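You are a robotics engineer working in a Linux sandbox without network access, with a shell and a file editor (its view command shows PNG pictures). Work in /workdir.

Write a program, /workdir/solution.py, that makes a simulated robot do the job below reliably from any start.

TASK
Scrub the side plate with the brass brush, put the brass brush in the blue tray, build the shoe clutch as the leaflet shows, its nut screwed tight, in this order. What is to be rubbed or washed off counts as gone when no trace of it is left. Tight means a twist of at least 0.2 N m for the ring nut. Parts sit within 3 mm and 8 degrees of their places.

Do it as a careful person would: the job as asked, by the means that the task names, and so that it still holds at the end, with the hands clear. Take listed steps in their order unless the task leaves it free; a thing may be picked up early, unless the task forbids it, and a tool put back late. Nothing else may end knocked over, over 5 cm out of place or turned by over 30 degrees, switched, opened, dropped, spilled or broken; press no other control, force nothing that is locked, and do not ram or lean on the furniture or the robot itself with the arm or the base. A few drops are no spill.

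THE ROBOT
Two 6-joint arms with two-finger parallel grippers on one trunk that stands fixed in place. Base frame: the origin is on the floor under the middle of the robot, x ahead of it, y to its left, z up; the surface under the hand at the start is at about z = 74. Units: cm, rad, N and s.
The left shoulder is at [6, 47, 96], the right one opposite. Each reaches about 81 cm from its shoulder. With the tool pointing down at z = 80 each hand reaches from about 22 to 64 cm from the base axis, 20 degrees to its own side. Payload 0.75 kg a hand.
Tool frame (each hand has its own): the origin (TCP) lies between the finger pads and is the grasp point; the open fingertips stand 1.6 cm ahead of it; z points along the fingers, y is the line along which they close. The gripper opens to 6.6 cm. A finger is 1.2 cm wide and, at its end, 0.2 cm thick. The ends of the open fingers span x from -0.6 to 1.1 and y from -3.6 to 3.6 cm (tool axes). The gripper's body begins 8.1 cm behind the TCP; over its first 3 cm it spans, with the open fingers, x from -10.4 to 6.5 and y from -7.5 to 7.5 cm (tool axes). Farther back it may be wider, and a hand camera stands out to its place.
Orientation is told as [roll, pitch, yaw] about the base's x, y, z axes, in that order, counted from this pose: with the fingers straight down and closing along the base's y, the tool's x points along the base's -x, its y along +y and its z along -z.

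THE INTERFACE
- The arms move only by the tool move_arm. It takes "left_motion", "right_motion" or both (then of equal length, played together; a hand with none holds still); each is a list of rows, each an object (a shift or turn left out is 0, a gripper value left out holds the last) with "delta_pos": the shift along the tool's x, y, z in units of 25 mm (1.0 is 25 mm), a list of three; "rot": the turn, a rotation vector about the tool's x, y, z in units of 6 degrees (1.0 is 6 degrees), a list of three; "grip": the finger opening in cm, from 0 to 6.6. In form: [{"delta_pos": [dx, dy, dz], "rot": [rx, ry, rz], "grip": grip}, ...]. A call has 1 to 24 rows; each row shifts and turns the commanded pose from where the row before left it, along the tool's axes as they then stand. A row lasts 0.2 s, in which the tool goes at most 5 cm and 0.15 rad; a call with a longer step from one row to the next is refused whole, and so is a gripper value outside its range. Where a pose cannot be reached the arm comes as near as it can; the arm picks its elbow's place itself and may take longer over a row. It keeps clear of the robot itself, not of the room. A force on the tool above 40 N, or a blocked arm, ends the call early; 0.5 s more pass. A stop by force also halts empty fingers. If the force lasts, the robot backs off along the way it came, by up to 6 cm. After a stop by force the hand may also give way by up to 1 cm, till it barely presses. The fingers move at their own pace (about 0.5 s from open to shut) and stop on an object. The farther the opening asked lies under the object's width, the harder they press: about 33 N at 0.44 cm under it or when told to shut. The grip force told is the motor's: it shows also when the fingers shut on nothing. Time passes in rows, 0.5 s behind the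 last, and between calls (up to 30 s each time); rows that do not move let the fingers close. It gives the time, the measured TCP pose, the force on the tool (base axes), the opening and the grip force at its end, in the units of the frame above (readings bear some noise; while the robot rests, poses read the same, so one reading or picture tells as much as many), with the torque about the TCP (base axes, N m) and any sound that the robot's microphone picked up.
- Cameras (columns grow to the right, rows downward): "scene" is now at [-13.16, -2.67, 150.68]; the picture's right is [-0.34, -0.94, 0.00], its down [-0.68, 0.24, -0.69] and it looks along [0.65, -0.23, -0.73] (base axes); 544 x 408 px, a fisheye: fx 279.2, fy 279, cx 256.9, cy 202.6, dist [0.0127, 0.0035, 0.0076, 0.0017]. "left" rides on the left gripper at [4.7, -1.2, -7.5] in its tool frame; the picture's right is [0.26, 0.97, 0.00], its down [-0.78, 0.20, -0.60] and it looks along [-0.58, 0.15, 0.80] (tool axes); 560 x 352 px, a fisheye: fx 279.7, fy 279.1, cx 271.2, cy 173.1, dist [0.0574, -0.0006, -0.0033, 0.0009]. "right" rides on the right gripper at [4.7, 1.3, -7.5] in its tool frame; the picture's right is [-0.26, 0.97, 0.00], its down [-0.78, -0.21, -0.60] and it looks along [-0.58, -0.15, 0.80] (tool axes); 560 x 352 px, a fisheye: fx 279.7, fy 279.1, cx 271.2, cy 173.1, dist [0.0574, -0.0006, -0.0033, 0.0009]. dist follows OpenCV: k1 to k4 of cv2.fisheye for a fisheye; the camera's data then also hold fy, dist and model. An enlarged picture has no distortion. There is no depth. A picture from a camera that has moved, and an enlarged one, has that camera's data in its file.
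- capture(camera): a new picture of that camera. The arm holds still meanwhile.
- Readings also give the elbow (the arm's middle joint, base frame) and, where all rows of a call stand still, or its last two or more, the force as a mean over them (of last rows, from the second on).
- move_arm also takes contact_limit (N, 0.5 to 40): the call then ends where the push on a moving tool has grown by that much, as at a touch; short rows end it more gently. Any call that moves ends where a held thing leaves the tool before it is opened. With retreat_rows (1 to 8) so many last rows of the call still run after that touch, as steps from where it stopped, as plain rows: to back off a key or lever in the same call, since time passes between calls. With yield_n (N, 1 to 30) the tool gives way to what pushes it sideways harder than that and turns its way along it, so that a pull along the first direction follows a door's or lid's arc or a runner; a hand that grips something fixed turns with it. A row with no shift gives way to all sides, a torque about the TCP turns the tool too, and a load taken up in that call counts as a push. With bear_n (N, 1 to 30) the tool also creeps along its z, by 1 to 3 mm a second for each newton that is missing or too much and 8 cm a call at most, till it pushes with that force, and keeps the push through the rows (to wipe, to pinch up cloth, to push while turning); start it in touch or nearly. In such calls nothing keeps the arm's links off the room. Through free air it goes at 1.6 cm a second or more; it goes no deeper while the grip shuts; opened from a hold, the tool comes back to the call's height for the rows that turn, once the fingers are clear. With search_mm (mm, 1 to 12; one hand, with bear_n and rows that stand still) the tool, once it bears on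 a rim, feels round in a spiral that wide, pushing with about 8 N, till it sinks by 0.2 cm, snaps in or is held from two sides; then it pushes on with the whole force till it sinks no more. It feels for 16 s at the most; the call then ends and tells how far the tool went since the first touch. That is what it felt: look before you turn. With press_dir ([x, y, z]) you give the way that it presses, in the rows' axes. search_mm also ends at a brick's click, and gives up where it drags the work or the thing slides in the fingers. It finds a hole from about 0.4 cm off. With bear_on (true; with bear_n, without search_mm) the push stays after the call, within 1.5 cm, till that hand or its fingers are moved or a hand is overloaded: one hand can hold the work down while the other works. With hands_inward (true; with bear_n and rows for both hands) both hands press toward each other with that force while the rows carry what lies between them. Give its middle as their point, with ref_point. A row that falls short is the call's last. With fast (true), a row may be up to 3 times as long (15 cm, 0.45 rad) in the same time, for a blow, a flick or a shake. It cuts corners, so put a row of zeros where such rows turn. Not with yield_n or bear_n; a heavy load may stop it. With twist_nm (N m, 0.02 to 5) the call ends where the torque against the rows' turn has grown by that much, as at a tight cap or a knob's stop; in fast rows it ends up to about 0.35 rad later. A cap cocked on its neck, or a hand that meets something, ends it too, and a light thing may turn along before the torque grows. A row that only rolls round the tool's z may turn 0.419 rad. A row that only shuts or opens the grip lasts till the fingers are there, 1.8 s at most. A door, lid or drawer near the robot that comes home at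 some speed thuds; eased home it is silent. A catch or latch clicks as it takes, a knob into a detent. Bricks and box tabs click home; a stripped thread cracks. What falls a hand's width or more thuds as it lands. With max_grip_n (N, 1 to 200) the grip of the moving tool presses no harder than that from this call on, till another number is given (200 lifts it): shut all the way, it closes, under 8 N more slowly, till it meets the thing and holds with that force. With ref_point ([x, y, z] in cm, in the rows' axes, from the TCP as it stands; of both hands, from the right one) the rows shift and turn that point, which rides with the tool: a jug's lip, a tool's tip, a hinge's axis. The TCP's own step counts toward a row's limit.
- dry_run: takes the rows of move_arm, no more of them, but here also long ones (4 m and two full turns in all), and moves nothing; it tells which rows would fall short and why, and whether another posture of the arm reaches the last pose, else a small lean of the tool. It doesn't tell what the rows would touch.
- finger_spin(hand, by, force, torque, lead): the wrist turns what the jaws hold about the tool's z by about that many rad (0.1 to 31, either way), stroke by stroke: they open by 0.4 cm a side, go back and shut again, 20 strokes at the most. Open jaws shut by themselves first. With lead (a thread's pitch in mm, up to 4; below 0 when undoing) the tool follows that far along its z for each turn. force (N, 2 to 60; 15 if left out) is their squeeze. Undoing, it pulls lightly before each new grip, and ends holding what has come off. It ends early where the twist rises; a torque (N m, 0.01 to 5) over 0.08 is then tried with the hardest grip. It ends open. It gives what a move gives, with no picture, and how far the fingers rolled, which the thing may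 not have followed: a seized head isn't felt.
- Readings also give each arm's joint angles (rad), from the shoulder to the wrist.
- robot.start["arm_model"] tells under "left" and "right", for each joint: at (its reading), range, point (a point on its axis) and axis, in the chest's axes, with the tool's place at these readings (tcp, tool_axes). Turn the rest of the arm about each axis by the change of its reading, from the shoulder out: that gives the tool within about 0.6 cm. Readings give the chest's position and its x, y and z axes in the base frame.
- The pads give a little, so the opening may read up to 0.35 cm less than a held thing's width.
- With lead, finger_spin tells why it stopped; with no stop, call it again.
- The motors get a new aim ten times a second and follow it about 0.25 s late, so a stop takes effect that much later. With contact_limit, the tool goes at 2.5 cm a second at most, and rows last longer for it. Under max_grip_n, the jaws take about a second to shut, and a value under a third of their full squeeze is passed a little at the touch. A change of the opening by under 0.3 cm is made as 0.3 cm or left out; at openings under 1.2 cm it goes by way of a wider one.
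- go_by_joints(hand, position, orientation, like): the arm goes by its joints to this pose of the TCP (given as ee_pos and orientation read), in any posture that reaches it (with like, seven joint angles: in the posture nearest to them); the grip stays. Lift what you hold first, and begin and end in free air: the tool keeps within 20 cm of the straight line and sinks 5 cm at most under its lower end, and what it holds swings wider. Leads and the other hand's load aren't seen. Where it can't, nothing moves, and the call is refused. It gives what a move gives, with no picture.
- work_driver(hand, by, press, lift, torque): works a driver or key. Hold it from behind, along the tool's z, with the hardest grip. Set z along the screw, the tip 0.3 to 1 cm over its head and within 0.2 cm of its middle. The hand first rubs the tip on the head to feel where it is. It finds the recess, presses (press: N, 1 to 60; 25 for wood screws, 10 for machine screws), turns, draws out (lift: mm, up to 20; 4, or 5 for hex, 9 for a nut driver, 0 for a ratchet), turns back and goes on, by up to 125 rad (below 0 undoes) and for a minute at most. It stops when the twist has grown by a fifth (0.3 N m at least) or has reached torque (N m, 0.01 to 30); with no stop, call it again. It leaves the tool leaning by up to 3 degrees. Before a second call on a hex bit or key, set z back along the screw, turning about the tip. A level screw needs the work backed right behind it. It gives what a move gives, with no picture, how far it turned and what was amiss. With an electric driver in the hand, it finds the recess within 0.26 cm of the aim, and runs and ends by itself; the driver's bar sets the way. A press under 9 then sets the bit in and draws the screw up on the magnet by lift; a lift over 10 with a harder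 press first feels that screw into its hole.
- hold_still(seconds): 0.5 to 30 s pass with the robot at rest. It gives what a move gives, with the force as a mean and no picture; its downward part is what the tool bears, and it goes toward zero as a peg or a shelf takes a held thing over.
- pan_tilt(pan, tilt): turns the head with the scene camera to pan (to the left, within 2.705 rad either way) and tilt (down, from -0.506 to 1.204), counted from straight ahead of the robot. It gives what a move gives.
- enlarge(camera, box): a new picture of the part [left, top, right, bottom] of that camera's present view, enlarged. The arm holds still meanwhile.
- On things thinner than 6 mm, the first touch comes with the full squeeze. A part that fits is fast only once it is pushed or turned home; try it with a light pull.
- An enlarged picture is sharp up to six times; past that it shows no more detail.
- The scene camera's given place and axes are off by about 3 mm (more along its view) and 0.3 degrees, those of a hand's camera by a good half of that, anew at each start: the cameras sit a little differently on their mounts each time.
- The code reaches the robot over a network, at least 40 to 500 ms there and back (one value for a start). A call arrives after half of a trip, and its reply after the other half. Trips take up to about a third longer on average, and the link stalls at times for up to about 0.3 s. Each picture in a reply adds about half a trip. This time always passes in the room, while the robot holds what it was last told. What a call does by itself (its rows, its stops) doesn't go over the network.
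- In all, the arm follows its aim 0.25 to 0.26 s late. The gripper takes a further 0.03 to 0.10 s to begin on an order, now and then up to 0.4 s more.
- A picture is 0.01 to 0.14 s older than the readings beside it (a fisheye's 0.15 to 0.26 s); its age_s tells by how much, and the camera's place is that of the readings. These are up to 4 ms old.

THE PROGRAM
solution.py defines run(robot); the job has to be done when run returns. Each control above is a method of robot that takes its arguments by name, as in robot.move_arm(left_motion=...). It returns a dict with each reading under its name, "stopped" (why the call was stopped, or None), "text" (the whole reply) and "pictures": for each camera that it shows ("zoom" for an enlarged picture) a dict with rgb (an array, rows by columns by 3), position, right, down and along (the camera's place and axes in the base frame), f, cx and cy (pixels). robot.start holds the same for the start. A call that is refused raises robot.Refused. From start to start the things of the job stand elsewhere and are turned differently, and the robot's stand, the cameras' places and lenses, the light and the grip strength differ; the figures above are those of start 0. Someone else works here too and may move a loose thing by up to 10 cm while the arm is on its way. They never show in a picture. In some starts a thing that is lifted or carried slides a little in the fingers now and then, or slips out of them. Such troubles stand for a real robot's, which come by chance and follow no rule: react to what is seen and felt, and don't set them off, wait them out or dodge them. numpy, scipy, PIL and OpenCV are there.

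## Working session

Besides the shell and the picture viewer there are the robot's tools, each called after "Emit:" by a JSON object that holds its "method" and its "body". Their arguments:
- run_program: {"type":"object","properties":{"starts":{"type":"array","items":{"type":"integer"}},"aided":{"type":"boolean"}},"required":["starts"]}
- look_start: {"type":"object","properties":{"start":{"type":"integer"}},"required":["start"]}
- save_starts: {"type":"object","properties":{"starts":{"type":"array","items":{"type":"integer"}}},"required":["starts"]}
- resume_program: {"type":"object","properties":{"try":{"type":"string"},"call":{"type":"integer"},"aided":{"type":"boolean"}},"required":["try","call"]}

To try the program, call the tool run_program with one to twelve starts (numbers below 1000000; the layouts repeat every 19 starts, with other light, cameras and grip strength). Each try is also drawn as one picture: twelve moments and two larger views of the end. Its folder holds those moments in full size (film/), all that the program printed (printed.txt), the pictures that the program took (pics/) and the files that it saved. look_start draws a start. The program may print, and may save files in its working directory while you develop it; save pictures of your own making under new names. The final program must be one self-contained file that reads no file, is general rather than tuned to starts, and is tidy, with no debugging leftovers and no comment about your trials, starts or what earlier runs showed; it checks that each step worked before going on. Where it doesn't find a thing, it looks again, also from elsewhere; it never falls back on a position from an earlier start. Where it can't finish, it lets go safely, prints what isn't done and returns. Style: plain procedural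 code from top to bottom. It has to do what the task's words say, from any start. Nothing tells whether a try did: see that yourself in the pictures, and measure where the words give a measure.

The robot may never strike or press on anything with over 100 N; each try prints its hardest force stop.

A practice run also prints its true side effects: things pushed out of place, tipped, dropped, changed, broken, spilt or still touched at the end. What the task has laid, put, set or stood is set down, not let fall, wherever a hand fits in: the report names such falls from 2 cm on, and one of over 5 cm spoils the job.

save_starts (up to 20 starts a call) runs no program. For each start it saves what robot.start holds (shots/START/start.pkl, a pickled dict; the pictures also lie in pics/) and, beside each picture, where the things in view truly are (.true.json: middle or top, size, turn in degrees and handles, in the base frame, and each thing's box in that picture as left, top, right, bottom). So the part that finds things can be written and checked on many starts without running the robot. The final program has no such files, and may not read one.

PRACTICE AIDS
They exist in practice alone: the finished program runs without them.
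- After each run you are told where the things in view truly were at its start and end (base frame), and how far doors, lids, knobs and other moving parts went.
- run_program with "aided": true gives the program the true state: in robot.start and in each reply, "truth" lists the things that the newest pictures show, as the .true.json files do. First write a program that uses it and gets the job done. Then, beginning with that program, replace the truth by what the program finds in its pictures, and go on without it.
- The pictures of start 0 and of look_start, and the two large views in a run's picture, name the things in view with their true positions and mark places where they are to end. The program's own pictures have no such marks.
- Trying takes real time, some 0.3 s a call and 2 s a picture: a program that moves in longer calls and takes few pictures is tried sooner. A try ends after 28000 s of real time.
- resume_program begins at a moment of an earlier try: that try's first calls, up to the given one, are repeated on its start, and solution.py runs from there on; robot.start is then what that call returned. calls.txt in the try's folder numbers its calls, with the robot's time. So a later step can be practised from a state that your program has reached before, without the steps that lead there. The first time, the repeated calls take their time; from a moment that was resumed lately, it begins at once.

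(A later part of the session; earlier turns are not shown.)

```bash
cd /workdir && wc -l src/*.py && ls runs | tail -20
```

```text
   105 src/a_base.py
   167 src/b_shapes.py
   201 src/c_vision.py
   254 src/d_arm.py
   335 src/e_survey.py
   317 src/f_plan.py
   291 src/g_hands.py
   115 src/h_scrub.py
   282 src/i_build.py
    57 src/y_main.py
  2124 total
010_start2
010_start3
010_start4
010_start6
010_start7
010_start8
011_start19
011_start20
011_start22
011_start23
011_start24
011_start25
011_start26
011_start30
011_start33
011_start34
011_start36
011_start37
012_start30
013_start34
```

```bash
cd /workdir && cat src/a_base.py src/b_shapes.py
```

```text
"""Scrub the side plate, put the brush in its tray and build the shoe clutch.

Parts are found by fitting the edges of their shapes to enlarged pictures. The hand cameras also
tell where the soft arms truly are, so every grasp and every fit is steered by sight.
Lengths are in cm; poses are 4 x 4 matrices in the base frame unless their name says otherwise.
"""
import contextlib
import itertools

import cv2
import numpy as np
from scipy.spatial.transform import Rotation

TABLE_Z = 74.0
BOARD_Z = TABLE_Z + 1.2
HANDS = ("left", "right")
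UP = np.array([0.0, 0.0, 1.0])
TOOL_DOWN = np.diag([-1.0, 1.0, -1.0])
rad = np.radians
norm = np.linalg.norm


class Failed(Exception):
    """A step did not work; the message tells what was seen or felt."""


# ---------------------------------------------------------------- geometry

def turn(vector):
    return cv2.Rodrigues(np.asarray(vector, float))[0]


def turn_vector(matrix):
    return Rotation.from_matrix(matrix[:3, :3]).as_rotvec()


def rot_x(angle):
    return turn([angle, 0, 0])


def rot_y(angle):
    return turn([0, angle, 0])


def rot_z(angle):
    return turn([0, 0, angle])


def frame(position=(0, 0, 0), axes=np.eye(3)):
    pose = np.eye(4)
    pose[:3, :3], pose[:3, 3] = axes, position
    return pose


def inverse(pose):
    return frame(-pose[:3, :3].T @ pose[:3, 3], pose[:3, :3].T)


def apply(pose, points):
    return np.asarray(points, float) @ pose[:3, :3].T + pose[:3, 3]


def shifted(pose, shift):
    return frame(pose[:3, 3] + shift, pose[:3, :3])


def raised_by(poses, height):
    return frame(height * UP) @ poses


def backed_off(tools, distance):
    return tools @ frame(-distance * UP)


def turned_about(pose, point, vector):
    rotation = turn(vector)
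    return frame(point + rotation @ (pose[:3, 3] - point), rotation @ pose[:3, :3])


def yaw_of(pose):
    return np.arctan2(pose[1, 0], pose[0, 0])


def lean_of(pose):
    return np.arccos(np.clip(pose[2, 2], -1, 1))


def wrap(angle, period=2 * np.pi):
    return (angle + period / 2) % period - period / 2


def unit(vector):
    return vector / max(norm(vector), 1e-9)


def polar(radius, degrees, z=0.0):
    return np.array([radius * np.cos(rad(degrees)), radius * np.sin(rad(degrees)), z])


def turn_between(a, b):
    """The shortest rotation vector that takes the unit vector a to b."""
    axis = np.cross(a, b)
    return unit(axis) * np.arctan2(norm(axis), a @ b)


# ---------------------------------------------------------------- the shapes of the things
# An edge is a table of points with their tangents. A solid is an upright ring sector
# (x, y, inner radius, outer radius, first angle, last angle, bottom, top) or a box (low, high).

def arc(centre, radius, first=0, last=360, step=0.2):
    count = max(10, int(radius * rad(last - first) / step))
    a = rad(first + (last - first) * (np.arange(count) + 0.5) / count)
    ring = np.c_[np.cos(a), np.sin(a), 0 * a]
    return np.c_[np.asarray(centre) + radius * ring, np.cross(UP, ring)]


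def line(start, end, step=0.2):
    start, end = np.asarray(start, float), np.asarray(end, float)
    count = max(2, int(norm(end - start) / step))
    along = (np.arange(count)[:, None] + 0.5) / count
    return np.c_[start + along * (end - start), np.tile(unit(end - start), (count, 1))]


def rectangle(x0, x1, y0, y1, z, step=0.4):
    corners = [(x0, y0, z), (x1, y0, z), (x1, y1, z), (x0, y1, z)]
    return np.vstack([line(corners[i - 1], corners[i], step) for i in range(4)])


def rod(centre, radius, bottom, top):
    return (centre[0], centre[1], 0.0, radius, -180, 180, bottom, top)


def shape(name, edges, middle, radius, rings=(), boxes=(), rods=(), period=None):
    """rods are solids whose outlines count as edges; period is the turn that looks the same."""
    rings, skin = list(rings) + list(rods), [np.zeros((0, 6))]
    for x, y, inner, outer, first, last, bottom, top in rings:
        skin += [arc((x, y, z), r, first, last, 0.8) for r in (inner, outer) if r
                 for z in np.linspace(bottom, top, 2 + (top - bottom > 1))]
    skin = [np.vstack(skin)[:, :3]] + [list(itertools.product(*zip(*box))) for box in boxes]
    return dict(name=name, edges=np.vstack(edges), middle=np.array(middle, float), radius=radius, rings=rings,
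                boxes=list(boxes), rods=list(rods), period=period, skin=np.vstack(skin))


PIN_CIRCLE, PIN_TOP, DISC_TOP, SHAFT_TOP = 3.5, 5.6, 3.3, 9.8
SHOE_HEIGHT, NUT_HEIGHT, DRUM_HEIGHT = 1.5, 1.2, 4.8
O = np.zeros(3)


def holder_shape():
    edges = [rectangle(-6.94, 6.94, -6.94, 6.94, 1.34, 0.7), arc(DISC_TOP * UP, 4.89, step=0.3),
             arc(3.0 * UP, 4.89, step=0.6), arc(3.4 * UP, 1.29), arc(8.04 * UP, 0.84),
             arc(SHAFT_TOP * UP, 0.5)]
    rods = [rod(O, 0.843, 3.4, 8.0), rod(O, 0.585, 8.2, 9.7)]
    for place in (0, 120, 240):
        for angle, radius, top, tip, bevel in ((0, 0.393, PIN_TOP, 0.267, 0.2), (72, 0.288, 4.6, 0.192, 0.15)):
            foot = polar(PIN_CIRCLE, place + angle)
            edges += [arc(foot + top * UP, tip), arc(foot + DISC_TOP * UP, radius)]
            rods.append(rod(foot, radius, DISC_TOP, top - bevel))
    return shape("holder", edges, (0, 0, 4), 8.0, [rod(O, 4.89, 3.0, DISC_TOP), rod(O, 1.8, 1.4, 3.0)],
                 [((-6.94, -6.94, -1), (6.94, 6.94, 1.34))], rods)


def shoe_shape():
    top, inner, outer = SHOE_HEIGHT, 2.443, 4.602
    edges = [arc(1.4 * UP, 4.895, 8, 88), arc(0.1 * UP, 4.895, 8, 88, 0.4), arc(O, outer, -15, 8, 0.4)]
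    for z in (0, top):
        edges += [arc(z * UP, inner, -15, 90, 0.15), arc(polar(PIN_CIRCLE, 0, z), 0.424, step=0.13),
                  arc(polar(PIN_CIRCLE, 72, z), 0.345, step=0.13)]
        edges += [line(polar(inner, a, z), polar(outer, a, z), 0.15) for a in (-15.08, 90)]
    edges += [arc(top * UP, outer, -15, 90)]
    edges += [line(polar(r, a), polar(r, a, top), 0.15) for r in (inner, outer) for a in (-15.08, 90)]
    return shape("shoe", edges, polar(3.3, 38, top / 2), 3.8,
                 [(0, 0, inner, outer, -15.08, 90, 0, top), (0, 0, 4.5, 4.895, 8, 88, 0.1, 1.4)])


def plate_shape():
    edges = [arc(0.2 * UP, 4.8, step=0.25), arc(O, 4.8, step=0.5), arc(0.2 * UP, 1.87, step=0.15), arc(O, 1.87, step=0.3)]
    edges += [arc(polar(PIN_CIRCLE, a, 0.2), 0.43, step=0.1) for a in (0, 120, 240)]
    rings = [(0, 0, inner, outer, -180, 180, 0, 0.2) for inner, outer in ((1.87, 3.8), (3.2, 4.8))]
    return shape("plate", edges, (0, 0, 0.1), 5.0, rings, period=rad(120))


def drum_shape():
    edges = [arc(2.69 * UP, 5.4, step=0.3), arc(O, 5.4, step=0.3), arc(DRUM_HEIGHT * UP, 0.864, step=0.1)]
    return shape("drum", edges, (0, 0, 2.8), 6.0, rods=[rod(O, 5.4, 0, 2.69), rod(O, 2.0, 2.69, DRUM_HEIGHT)], period=0)


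def nut_shape():
    edges = [arc(z * UP, r, step=0.1) for z in (0, NUT_HEIGHT) for r in (1.405, 0.631)]
    return shape("nut", edges, (0, 0, NUT_HEIGHT / 2), 1.9, rods=[rod(O, 1.405, 0, NUT_HEIGHT)], period=0)


def brush_shape():
    """Its hulls are the corners of its orange pieces."""
    outline = [(-8.5, 0.31), (-7, 0.68), (-4, 0.8), (-0.5, 0.6), (1.5, 0.49), (4.2, 0.62), (8.5, 0.64)]
    edges, boxes = [], [((-7.3, -0.71, 2.0), (-0.68, 0.71, 3.02)), ((4.6, -0.5, 0), (8.1, 0.5, 1.33))]
    hulls = [list(itertools.product((-7.35, -0.62), (-0.72, 0.72), (2.0, 3.04)))]
    for (x0, w0), (x1, w1) in zip(outline, outline[1:]):
        boxes.append(((x0, -min(w0, w1), 1.33), (x1, min(w0, w1), 2.03)))
        hulls.append([(x, side * w, z) for x, w in ((x0, w0), (x1, w1)) for side in (-1, 1) for z in (1.33, 2.03)])
        for side, z in itertools.product((-1, 1), (1.33,) if -8 < x0 < -1 else (1.33, 2.03)):
            edges.append(line((x0, side * w0, z), (x1, side * w1, z), 0.2))
    for x, width, bottom, top in ((-8.5, 0.31, 1.33, 2.03), (8.5, 0.64, 1.33, 2.03), (-7.35, 0.71, 2.2, 2.9), (-0.63, 0.71, 2.2, 2.9)):
        edges += [line((x, side * width, bottom), (x, side * width, top), 0.12) for side in (-1, 1)]
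        edges += [line((x, -width, z), (x, width, z), 0.12) for z in ((bottom, top) if top < 2.5 else (3.04,))]
    edges += [line((-7.1, y, 3.02), (-0.9, y, 3.02), 0.3) for y in (-0.71, 0.71)]
    return dict(shape("brush", edges, (0, 0, 1.9), 9.0, boxes=boxes), hulls=np.array(hulls))


def tray_shape():
    edges = [rectangle(-10.2, 10.2, -3.35, 3.35, z) for z in (0.1, 1.75)] + [rectangle(-9.95, 9.95, -3.1, 3.1, 0.45)]
    boxes = [((-10.2, -3.35, 0), (10.2, 3.35, 0.4))]
    boxes += [((x, -3.35, 0), (x + 0.25, 3.35, 1.75)) for x in (-10.2, 9.95)]
    boxes += [((-10.2, y, 0), (10.2, y + 0.25, 1.75)) for y in (-3.35, 3.1)]
    return shape("tray", edges, (0, 0, 0.9), 11.0, boxes=boxes, period=np.pi)


def board_shape():
    """The board with its brush rest and the plate's posts, on the table."""
    posts = [rod(PLATE_STAND + polar(PIN_CIRCLE, a), 0.7, -1, PLATE_STAND[2]) for a in (-90, 30, 150)]
    boxes = [((-16, -26, -9), (16, 26, 0)), ((-22.5, -70, -9), (60, 70, -1.2)), ((-12.2, 2.5, 0), (-8.8, 4.5, 1.33))]
    return shape("board", [rectangle(-16, 16, -26, 26, 0, 1.0)], O, 99.0, posts, boxes)


def surroundings_shape():
    """Where the leaflet stands behind the board and the basket to its left."""
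    return shape("surroundings", [line(O, UP)], O, 99.0, boxes=[((19.5, -70, -2), (60, 70, 27)), ((3, 27.5, -2), (60, 70, 12))])


def finger_shape(opening):
    """The outlines of the finger ends as the hand camera sees them, in the tool's frame."""
    edges = []
    for side in (-1, 1):
        ends = [(-0.205, 0.02, 1.66), (0.757, 0.02, 1.66), (-1.5, 0.37, -2), (0.757, 0.29, 1.66), (1.51, 1.82, -2)]
        a, b, c, d, e = (np.array(ends) + [0, opening / 2, 0]) * [1, side, 1]
        edges += [line(a, b, 0.06)[1:-1], line(a, c, 0.15)[1:], line(d, e, 0.15)[1:]]
    return shape("fingers", edges, UP, 5.0)


def hand_shape(opening):
    """A gripper as an obstacle, in its tool's frame."""
    half = opening / 2
    spans = [(-0.7, 1.1, half + 0.9, 0, 1.66), (-1.8, 1.7, half + 2.1, -3, 0), (-3, 2.5, half + 2.9, -6.3, -3),
             (-3.2, 3, 6.3, -8.1, -6.3), (-3, 3, 7.5, -11, -8.1), (-10.4, 6.5, 2.6, -13, -6.9), (-3.5, 3.5, 4, -22, -11)]
    return shape("hand", [line(O, UP)], -8 * UP, 16.0, boxes=[((x0, -y, z0), (x1, y, z1)) for x0, x1, y, z0, z1 in spans])


HOLES = {"shoe": [polar(PIN_CIRCLE, 0), polar(PIN_CIRCLE, 72)], "plate": [polar(PIN_CIRCLE, a) for a in (0, 120, 240)],
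         "drum": [O], "nut": [O]}
PLATE_STAND = np.array([-9.8, 14.6, 1.4])
HOLDER, SHOE, PLATE, DRUM, NUT = holder_shape(), shoe_shape(), plate_shape(), drum_shape(), nut_shape()
BRUSH, TRAY, BOARD, SURROUNDINGS = brush_shape(), tray_shape(), board_shape(), surroundings_shape()


def clearance(thing, points):
    """The distance of points (in the thing's own frame) from its surface; below zero inside."""
    x, y, z = points[..., 0], points[..., 1], points[..., 2]
    nearest = np.full(x.shape, np.inf)
    for cx, cy, inner, outer, first, last, bottom, top in thing["rings"]:
        r = np.hypot(x - cx, y - cy)
        gap = np.maximum(r - outer, np.maximum(bottom - z, z - top))
        if inner:
            gap = np.maximum(gap, inner - r)
        if last - first < 360:
            beyond = np.abs(wrap(np.arctan2(y - cy, x - cx) - rad(first + last) / 2)) - rad(last - first) / 2
            gap = np.maximum(gap, r * np.sin(np.minimum(beyond, np.pi / 2)))
        nearest = np.minimum(nearest, gap)
    for low, high in thing["boxes"]:
        nearest = np.minimum(nearest, np.maximum(low - points, points - high).max(-1))
    return nearest
```

```bash
cd /workdir && cat src/f_plan.py
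```

```text
# ---------------------------------------------------------------- choosing grasps and ways
# A grasp is the tool's pose in the thing's frame, the width between the pads, and a cost.

TIP = np.array([0.28, 0.0, 1.66])  # the middle between the fingertips, in the tool's frame
STAND_OFF = 4.5
BRISTLES = np.array([6.35, 0.0, 0.0])
chance = np.random.default_rng(0)


def finger_points(opening):
    """Points on the two fingers, in the tool's frame."""
    points = []
    for back in (0, 0.5, 1.1, 1.8, 2.5, 3.1, 3.7, 4.3, 4.9, 5.7, 6.6):
        xs = np.linspace(-0.205 - 0.36 * back, 0.757 + 0.21 * back, 3 + int(0.7 * back))
        points += [(x, opening / 2 + min(0.29 + 0.42 * back, 2.8), TIP[2] - back) for x in xs]
        points += [(x, opening / 2 + 0.02 + 0.096 * back, TIP[2] - back) for x in xs[[0, -1]]]
    return np.array([points, np.array(points) * [1, -1, 1]])


def body_points():
    """Points on the gripper's body, its camera and its camera bracket."""
    boxes = [((-3, 3, 4), (-7.5, 7.5, 8), (-11, -8.1, 2)), ((-10.4, -4.8, 4), (-2.6, 2.6, 3), (-13, -8.1, 2)),
             ((4.3, 6.5, 2), (-2.6, 2.6, 3), (-11, -8.1, 2)), ((3.6, 5.6, 2), (-2.4, 2.4, 3), (-6.9, -6.9, 1)),
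             ((-3.2, 2.6, 3), (-6.3, 6.3, 6), (-6.3, -6.3, 1)), ((-3.5, 3.5, 2), (-4, 4, 2), (-20, -14, 3))]
    return np.vstack([list(itertools.product(*(np.linspace(*span) for span in box))) for box in boxes])


BODY = body_points()
PAD_CORNERS = [(-1.5, 0, -2), (-0.205, 0, 1.66), (0.757, 0, 1.66), (1.51, 0, -2)]
PAD = np.vstack([line(a, b, 0.05)[:, :3] for a, b in zip(PAD_CORNERS, PAD_CORNERS[1:])])


def placed(poses, points):
    """The same points in each of a stack of poses."""
    return np.einsum("nij,kj->nki", poses[:, :3, :3], points) + poses[:, None, :3, 3]


def hand_gaps(tools, opening, things):
    """For each tool pose, the least gap between the things and the fingers, and the body."""
    fingers = gap_to(things, placed(tools, finger_points(opening).reshape(-1, 3))).min(1)
    return fingers, gap_to(things, placed(tools, BODY)).min(1)


def pinches(point, closing, width, pitches, cost=0.0):
    """Grasps from above with the pads on either side of a point, swung about the closing line by the pitches."""
    for pitch, flip in itertools.product(rad(pitches), (1, -1)):
        z = turn(pitch * closing) @ -UP
        axes = np.c_[np.cross(flip * closing, z), flip * closing, z]
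        tip = point + 0.6 * np.sin(pitch) * np.cross(UP, closing)
        yield frame(tip - axes @ TIP, axes), width, cost + 0.25 * np.sin(pitch) ** 2 + 0.1 * (axes[2, 0] > 0.1)


def wall_pinches(angle, inner, outer, top, depth, lean, pitches, cost=0.0):
    """Grasps across a curved wall, so deep below its top, with the hand leaning outward to clear the shaft.

    The inner pad bears on the wall with both its edges, so the wall centres itself on that chord."""
    outward, ahead = polar(1, angle), polar(1, angle + 90)
    for pose, _, total in pinches(O, outward, 0, pitches, cost):
        pad = apply(pose, PAD)
        rise = top - depth - pad[:, 2].min()
        span = pad[pad[:, 2] + rise < top] @ ahead
        chord = np.sqrt(inner ** 2 - np.ptp(span) ** 2 / 4)
        pose = shifted(pose, (chord + outer) / 2 * outward - (span.min() + span.max()) / 2 * ahead + rise * UP)
        yield turned_about(pose, polar(chord, angle, top), rad(lean) * ahead), round(outer - chord, 1), total


def when_turned(way, grasps):
    """Grasps that are told for a thing turned that way, in the thing's own frame."""
    return [(frame(axes=way.T) @ pose, width, cost) for pose, width, cost in grasps]


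def grasp_table(groups, dip=0.0):
    """With a dip, the fingertips go so much farther down before they shut, to bear on what the thing lies on."""
    poses, widths, costs = zip(*itertools.chain(*groups))
    return dict(pose=np.array(poses), width=np.array(widths), cost=np.array(costs), dip=np.full(len(costs), dip))


def some(grasps, which):
    return {key: values[which] for key, values in grasps.items()}


def both_ways(*pitches):
    return sorted({sign * pitch for pitch in pitches for sign in (1, -1)})


def plate_grasps(lean):
    """The thin plate stays between the pads only if they are upright and not swung far. They go beside a pin."""
    return grasp_table(wall_pinches(a, 1.87, 4.8, 0.2, 0.62, lean, both_ways(pitch), abs(pitch - 28) / 14)
                       for a in range(0, 360, 4) if a % 120 > 92 for pitch in (24, 28, 32, 37, 42))


PLATE_LEAN, PLATE_TIP = 2, 10  # the plate is tipped to go on, so that the inner finger clears the shaft
ELBOW_BEND = {"drum": 0.35, "plate": -0.1}
SWINGS = both_ways(0, 12, 24, 33, 40, 47, 54)
ALL_ROUND = SWINGS + both_ways(60, 120, 130, 140, 150, 165, 180)
ACROSS = polar(1, 90)
GRASPS = {
    "shoe": grasp_table(wall_pinches(a, 2.443, 4.895, SHOE_HEIGHT, 0.75, 5, SWINGS, abs(a - 38) / 150) for a in range(20, 66, 9)),
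    "plate": dict(plate_grasps(PLATE_LEAN), pose_at_goal=plate_grasps(PLATE_LEAN + PLATE_TIP)["pose"]),
    "drum": grasp_table(pinches(3.45 * UP, polar(1, a), 4.0, SWINGS + both_ways(60)) for a in range(0, 180, 10)),
    "nut": grasp_table(pinches(0.62 * UP, polar(1, a), 2.81, ALL_ROUND) for a in range(0, 180, 10)),
    "brush": grasp_table([pinches([-5.5, 0, 2.0], ACROSS, 1.6, SWINGS, 0.1), pinches([-2, 0, 2.0], ACROSS, 1.6, SWINGS),
                          pinches(BRISTLES + 1.15 * UP, ACROSS, 1.3, SWINGS, 0.25)]),
}
SCRUBBING_GRASP = some(grasp_table([pinches(BRISTLES + 1.15 * UP, ACROSS, 1.3, [-5])]), [0])
FLAT_PLATE_GRASPS = grasp_table([wall_pinches(a, 1.87, 4.8, 0.2, 0.02, 0, SWINGS) for a in range(0, 360, 20)], 0.6)
GRASPS_WHEN_FALLEN = {
    "brush": grasp_table(when_turned(way, pinches(way @ [x, 0, 2.2] - 0.25 * UP, ACROSS, 1.7, SWINGS))
                         for way in WAYS_TO_LIE["brush"][1:] for x in (-5.5, -2)),
    "shoe": grasp_table([when_turned(OVERTURNED, wall_pinches(-a, 2.443, 4.895, 0, 0.7, 0, SWINGS)) for a in (15, 38, 65)]
                        + [when_turned(way, pinches(way @ polar(3.6, a, 0.75), ACROSS, 1.5, SWINGS))
                           for way in WAYS_TO_LIE["shoe"][2:] for a in (0, 12, 65, 78)]),
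}


def opening_for(width):
    return min(OPEN, width + 1.5)


def reach_ease(hand, name, tools, rise):
    """1 where the arm has room to spare at these poses, above and behind them; below 0 where it has none."""
    rooms = [joint_room(hand, poses, ELBOW_BEND.get(name, 0))
             for poses in (tools, raised_by(tools, rise), backed_off(tools, STAND_OFF))]
    most = 1 - 0.035 * np.maximum(strain(hand, tools), 0) * (name == "drum")
    return np.where(tools[..., 2, 2] < -0.45, np.minimum(np.min(rooms, 0) / 0.25, most), -9)


def grasp_ease(hand, name, poses, grasps, rise=2.0, play=None):
    """As reach_ease, for grasps of a thing at these poses, counting also the room around the hand.

    A pose of the tool that has been tried in vain counts for less."""
    tools = poses @ grasps["pose"]
    ease = reach_ease(hand, name, tools, rise)
    for width in np.unique(grasps["width"]):
        which = np.flatnonzero((ease > -0.3) & (grasps["width"] == width))
        if len(which):
            things = things_near(tools[which, :3, 3].mean(0), 20 + np.ptp(tools[which, :3, 3], axis=0).max(), but=[name])
            opening = opening_for(width) if play is None else width + play
            fingers, body = hand_gaps(tools[which], opening, things)
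            behind = hand_gaps(backed_off(tools[which], 2.0), opening, things)[0]
            ease[which] = np.min([ease[which], (np.minimum(fingers, behind) - 0.03) / 0.22, (body - 0.3) / 1.2], 0)
    for tried in arms[hand]["tried"]:
        change = inverse(tried) @ tools
        ease[(ease > 0) & (norm(change[:, :3, 3], axis=1) < 2.5) & (np.trace(change, axis1=1, axis2=2) > 3.85)] *= 0.65
    return ease


def goal_options(name, goals, grasps, rise, hands):
    """For each hand, the ease of each grasp at the goal that suits it best, and that goal's number."""
    options, grasps = {}, dict(grasps, pose=grasps.get("pose_at_goal", grasps["pose"]))
    for hand in hands:
        eases = np.array([reach_ease(hand, name, goal @ grasps["pose"], rise) for goal in goals])
        for k in range(len(goals)):
            worthwhile = (eases[k] > -0.3) & (eases[k] >= np.sort(eases, 0)[-min(3, len(goals))])
            eases[k, ~worthwhile] = -9
            eases[k, worthwhile] = grasp_ease(hand, name, goals[k], some(grasps, worthwhile), rise, 0.15)
        options[hand] = (eases.max(0), eases.argmax(0))
    return options


def free_spots(name):
    """Upright poses of a thing on the board or on the table to its left, well clear of the other things.

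    The plate can be taken well only from its posts. To be turned over, the nut is stood on its rim."""
    thing = world[name][0]
    if thing is PLATE:
        return np.array([pose_of("board") @ frame(PLATE_STAND, rot_z(rad(yaw))) for yaw in range(0, 360, 15)])
    lying = rot_y(rad(-5.5)) if thing is BRUSH else UPRIGHT
    turns = [rot_z(rad(yaw)) @ lying for yaw in range(0, 360, 90 if thing["period"] == 0 else 15)]
    if thing is NUT and lean_of(pose_of(name)) > rad(60):
        turns += [rot_z(rad(yaw)) @ rot_x(np.pi / 2) for yaw in range(0, 360, 20)]
    lifts = [-((thing["skin"] - thing["middle"]) @ axes[2]).min() for axes in turns]
    others = things_near(O, np.inf, but=[name, "board"]) + [(dict(BOARD, boxes=BOARD["boxes"][2:]), pose_of("board"))]
    found = []
    for low, high, z in (((-15, -25), (15, 25), 0.0), ((-21, 27.5), (1, 41), TABLE_Z - BOARD_Z)):
        spots = np.array([posed_at(thing, np.array([x, y, z + lift]), axes) for x in np.arange(low[0] + 2, high[0], 2.5)
                          for y in np.arange(low[1] + 3, high[1], 2.5) for axes, lift in zip(turns, lifts)])
        points = placed(spots, thing["skin"][::1 + len(thing["skin"]) // 40])
        inside = ((points[..., :2] > low) & (points[..., :2] < high)).all((1, 2))
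        points[..., 2] = 1.2
        found += list(pose_of("board") @ spots[inside][gap_to(others, apply(pose_of("board"), points[inside])).min(1) > 1.8])
    return np.array(found)


def plan_move(name, goals, final_grasps, rise, hands=HANDS, detours=2):
    """The next move that brings a thing to one of the goals, by way of free spots if need be.

    Gives (merit, hand, grasp, pose to bring it to, whether that is a goal)."""
    finals = goal_options(name, goals, final_grasps, rise, hands)
    plans = [(-9, None, None, None, False)]
    for hand, (ease, goal) in finals.items():
        usable = np.flatnonzero(ease > -0.3)
        grasps = some(final_grasps, usable)
        both = np.minimum(ease[usable], grasp_ease(hand, name, pose_of(name), grasps))
        merits = np.where(both > 0, both + 0.45, 3 * both) - grasps["cost"]
        plans += [(merits[k], hand, some(grasps, k), goals[goal[usable[k]]], True) for k in np.argsort(-merits)[:1]]
    if max(plan[0] for plan in plans) < (0.0 if name == "plate" else 0.95):
        plans += plans_by_spot(name, finals, final_grasps, detours)
    return max(plans, key=lambda plan: plan[0])


def plans_by_spot(name, finals, final_grasps, detours):
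    """Moves that set a thing down where one of the final grasps can take it."""
    spots, grasps = free_spots(name), FLAT_PLATE_GRASPS if name == "plate" else GRASPS[world[name][0]["name"]]

    def best_few(hand, table, ease):
        return [(hand, table, k, ease[k]) for k in np.argsort(table["cost"] - ease)[:24] if ease[k] > -0.2]

    def best_at_spots(options):
        merits = np.array([np.minimum(ease, reach_ease(hand, name, spots @ table["pose"][k], 2.0)) - table["cost"][k]
                           for hand, table, k, ease in options])
        return merits.max(0), [options[k] for k in merits.argmax(0)]

    def merit_at(spot, hand, table, k, ease):
        return min(ease, grasp_ease(hand, name, spot, some(table, [k]))[0]) - table["cost"][k]

    firsts = [o for hand in HANDS for o in best_few(hand, grasps, grasp_ease(hand, name, pose_of(name), grasps))]
    seconds = [o for hand, (ease, _) in finals.items() for o in best_few(hand, final_grasps, ease)]
    if not (firsts and seconds and len(spots)):
        return []
    (first_merit, first), (second_merit, second) = best_at_spots(firsts), best_at_spots(seconds)
    way = 0.002 * norm(spots[:, :3, 3] - pose_of(name)[:3, 3], axis=1)
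    plans = []
    for s in np.argsort(way - np.minimum(first_merit, second_merit) - 0.2 * (first_merit + second_merit))[:60]:
        merits, (hand, table, k, _) = (merit_at(spots[s], *first[s]), merit_at(spots[s], *second[s])), first[s]
        plans.append((0.8 * min(merits) + 0.2 * max(merits) - way[s], hand, some(table, k), spots[s], False))
    if detours > 1 and max(plan[0] for plan in plans) < 0.3:
        good = [s for s in np.argsort(-second_merit)[:300:10] if merit_at(spots[s], *second[s]) > 0.4]
        if good:
            merit, hand, grasp, spot, _ = plan_move(name, spots[good], grasps, 2.0, HANDS, 1)
            plans.append((min(merit, 1) - 0.4, hand, grasp, spot, False))
    return plans


def plan_hand_over(name, goals, final_grasps, rise, hands):
    """How one hand can take a thing that has fallen over and hold it out for the other to take the right way.

    Gives (merit, (giver, its grasp, the pose to hold the thing in, the taker's grasp), the goal for that or None)."""
    thing, plans = world[name][0], [(-9, None, None)]
    fallen, plain = GRASPS_WHEN_FALLEN[thing["name"]], GRASPS[thing["name"]]
    points = apply(pose_of("board"), chance.uniform([-14, -14, 9], [-3, 14, 18], (4000, 3)))
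    poses = np.array([posed_at(thing, *pair) for pair in zip(points, Rotation.from_quat(chance.normal(size=(4000, 4))).as_matrix())])
    things, finals = things_near(O, np.inf, but=[name]), goal_options(name, goals, final_grasps, rise, hands)

    def holding_ease(hand, grasp):
        tools = poses @ grasp["pose"]
        room = np.minimum(joint_room(hand, tools), joint_room(hand, backed_off(tools, 6)))
        own_side = 0.25 - np.sign(SHOULDERS[hand][1]) * tools[:, 1, 2]
        return np.min([room / 0.3, own_side / 0.6, (0.4 - tools[:, 2, 2]) / 0.6, np.ones(len(tools))], 0)

    def best_few(table, merits, aims):
        return [(merits[k], some(table, k), aims[k]) for k in np.argsort(-merits)[:16] if merits[k] > -0.3]

    for giver, taker in (HANDS, HANDS[::-1]):
        takes = best_few(plain, 0.6 - plain["cost"], [None] * len(plain["cost"]))
        if taker in finals:
            takes += best_few(final_grasps, finals[taker][0] + 0.2 - final_grasps["cost"], np.array(goals)[finals[taker][1]])
        eases = [holding_ease(taker, take) for _, take, _ in takes]
        for first, give, _ in best_few(fallen, grasp_ease(giver, name, pose_of(name), fallen) - fallen["cost"], fallen["cost"]):
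            giving = holding_ease(giver, give) - 0.02 * (points[:, 2] - BOARD_Z)
            for (second, take, goal), ease in zip(takes, eases):
                tools = np.array([backed_off(take["pose"], distance) for distance in (0, 2, 5)])
                fingers, body = hand_gaps(tools, opening_for(take["width"]), [(hand_shape(give["width"] + 1), give["pose"])])
                apart = min(fingers.min() / 0.5, (body.min() - 0.8) / 1.5, 1)
                for s in np.argsort(-np.minimum(giving, ease))[:4 * int(apart > 0)]:
                    clear = min(gaps.min() for gaps in hand_gaps(poses[s] @ np.array([give["pose"], *tools]), 4, things)) / 3
                    merits = (first, second, apart, giving[s], ease[s], min(clear, 1))
                    plans.append((0.7 * min(merits) + 0.3 * np.mean(merits), (giver, give, poses[s], take), goal))
    return max(plans, key=lambda plan: plan[0])


def raised(hand, pose, z):
    """The pose lifted to height z, and drawn toward the shoulder as far as the arm needs."""
    if z <= pose[2, 3]:
        return pose
    pose = raised_by(pose, z - pose[2, 3])
    for _ in range(20):
        if joints_for(hand, as_read(hand, pose))[2] < 0.75:
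            pose = shifted(pose, polar(-0.5, np.degrees(bearing(hand, pose[:3, 3]))))
    return pose


def hand_points(hand, opening=None):
    """Points on the hand and on its load, in the tool's frame."""
    arm = arms[hand]
    load = [apply(arm["in_hand"], world[arm["holds"]][0]["skin"])] if arm["holds"] else []
    return np.vstack([BODY, *finger_points(opening or arm["width"]), *load])


def travel(robot, hand, goal, opening=None):
    """Go to a true pose by the lowest way that keeps the hand and its load clear of everything."""
    start, points = tool_pose(hand), hand_points(hand, opening)
    things, best = things_near(O, np.inf, but=[arms[hand]["holds"]]) + [hand_as_thing(other(hand))], (-np.inf, None)
    for back, z in itertools.product((0, 9), (0, 83, 87, 91, 95, 100)):
        ends = [backed_off(end, back) if joint_room(hand, backed_off(end, back)) > 0 else end for end in (start, goal)]
        corners = [start, *(raised(hand, end, z) for end in ends), goal]
        path = [pose for a, b in zip(corners, corners[1:]) if not np.allclose(a, b) for pose in by_joints(hand, a, b)] or [goal]
        poses = np.array([start] + [between(a, b, share) for a, b in zip([start] + path, path) for share in (0.33, 0.67, 1)])
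        gaps = gap_to(things, placed(poses, points)).min(1)
        wanted = np.minimum(*(gaps[end] + 0.25 * norm(poses[:, :3, 3] - poses[end, :3, 3], axis=1) for end in (0, -1)))
        climbs = np.maximum(-np.diff(joints_for(hand, as_read(hand, poses))[:, 1]), 0) * (strain(hand, poses[1:]) > 0)
        spare = (gaps - np.minimum(wanted, 2.5)).min() - 50 * climbs.sum() * bears_drum(hand)
        best = max(best, (spare - 0.005 * z - 0.02 * back, path), key=lambda way: way[0])
        if spare > -0.3:
            break
    move(robot, hand, best[1], opening)


def is_parked(hand):
    return norm(tool_pose(hand)[:3, 3] - park_pose(hand)[:3, 3]) < 4


def park(robot, hand):
    if not is_parked(hand):
        travel(robot, hand, park_pose(hand))
```

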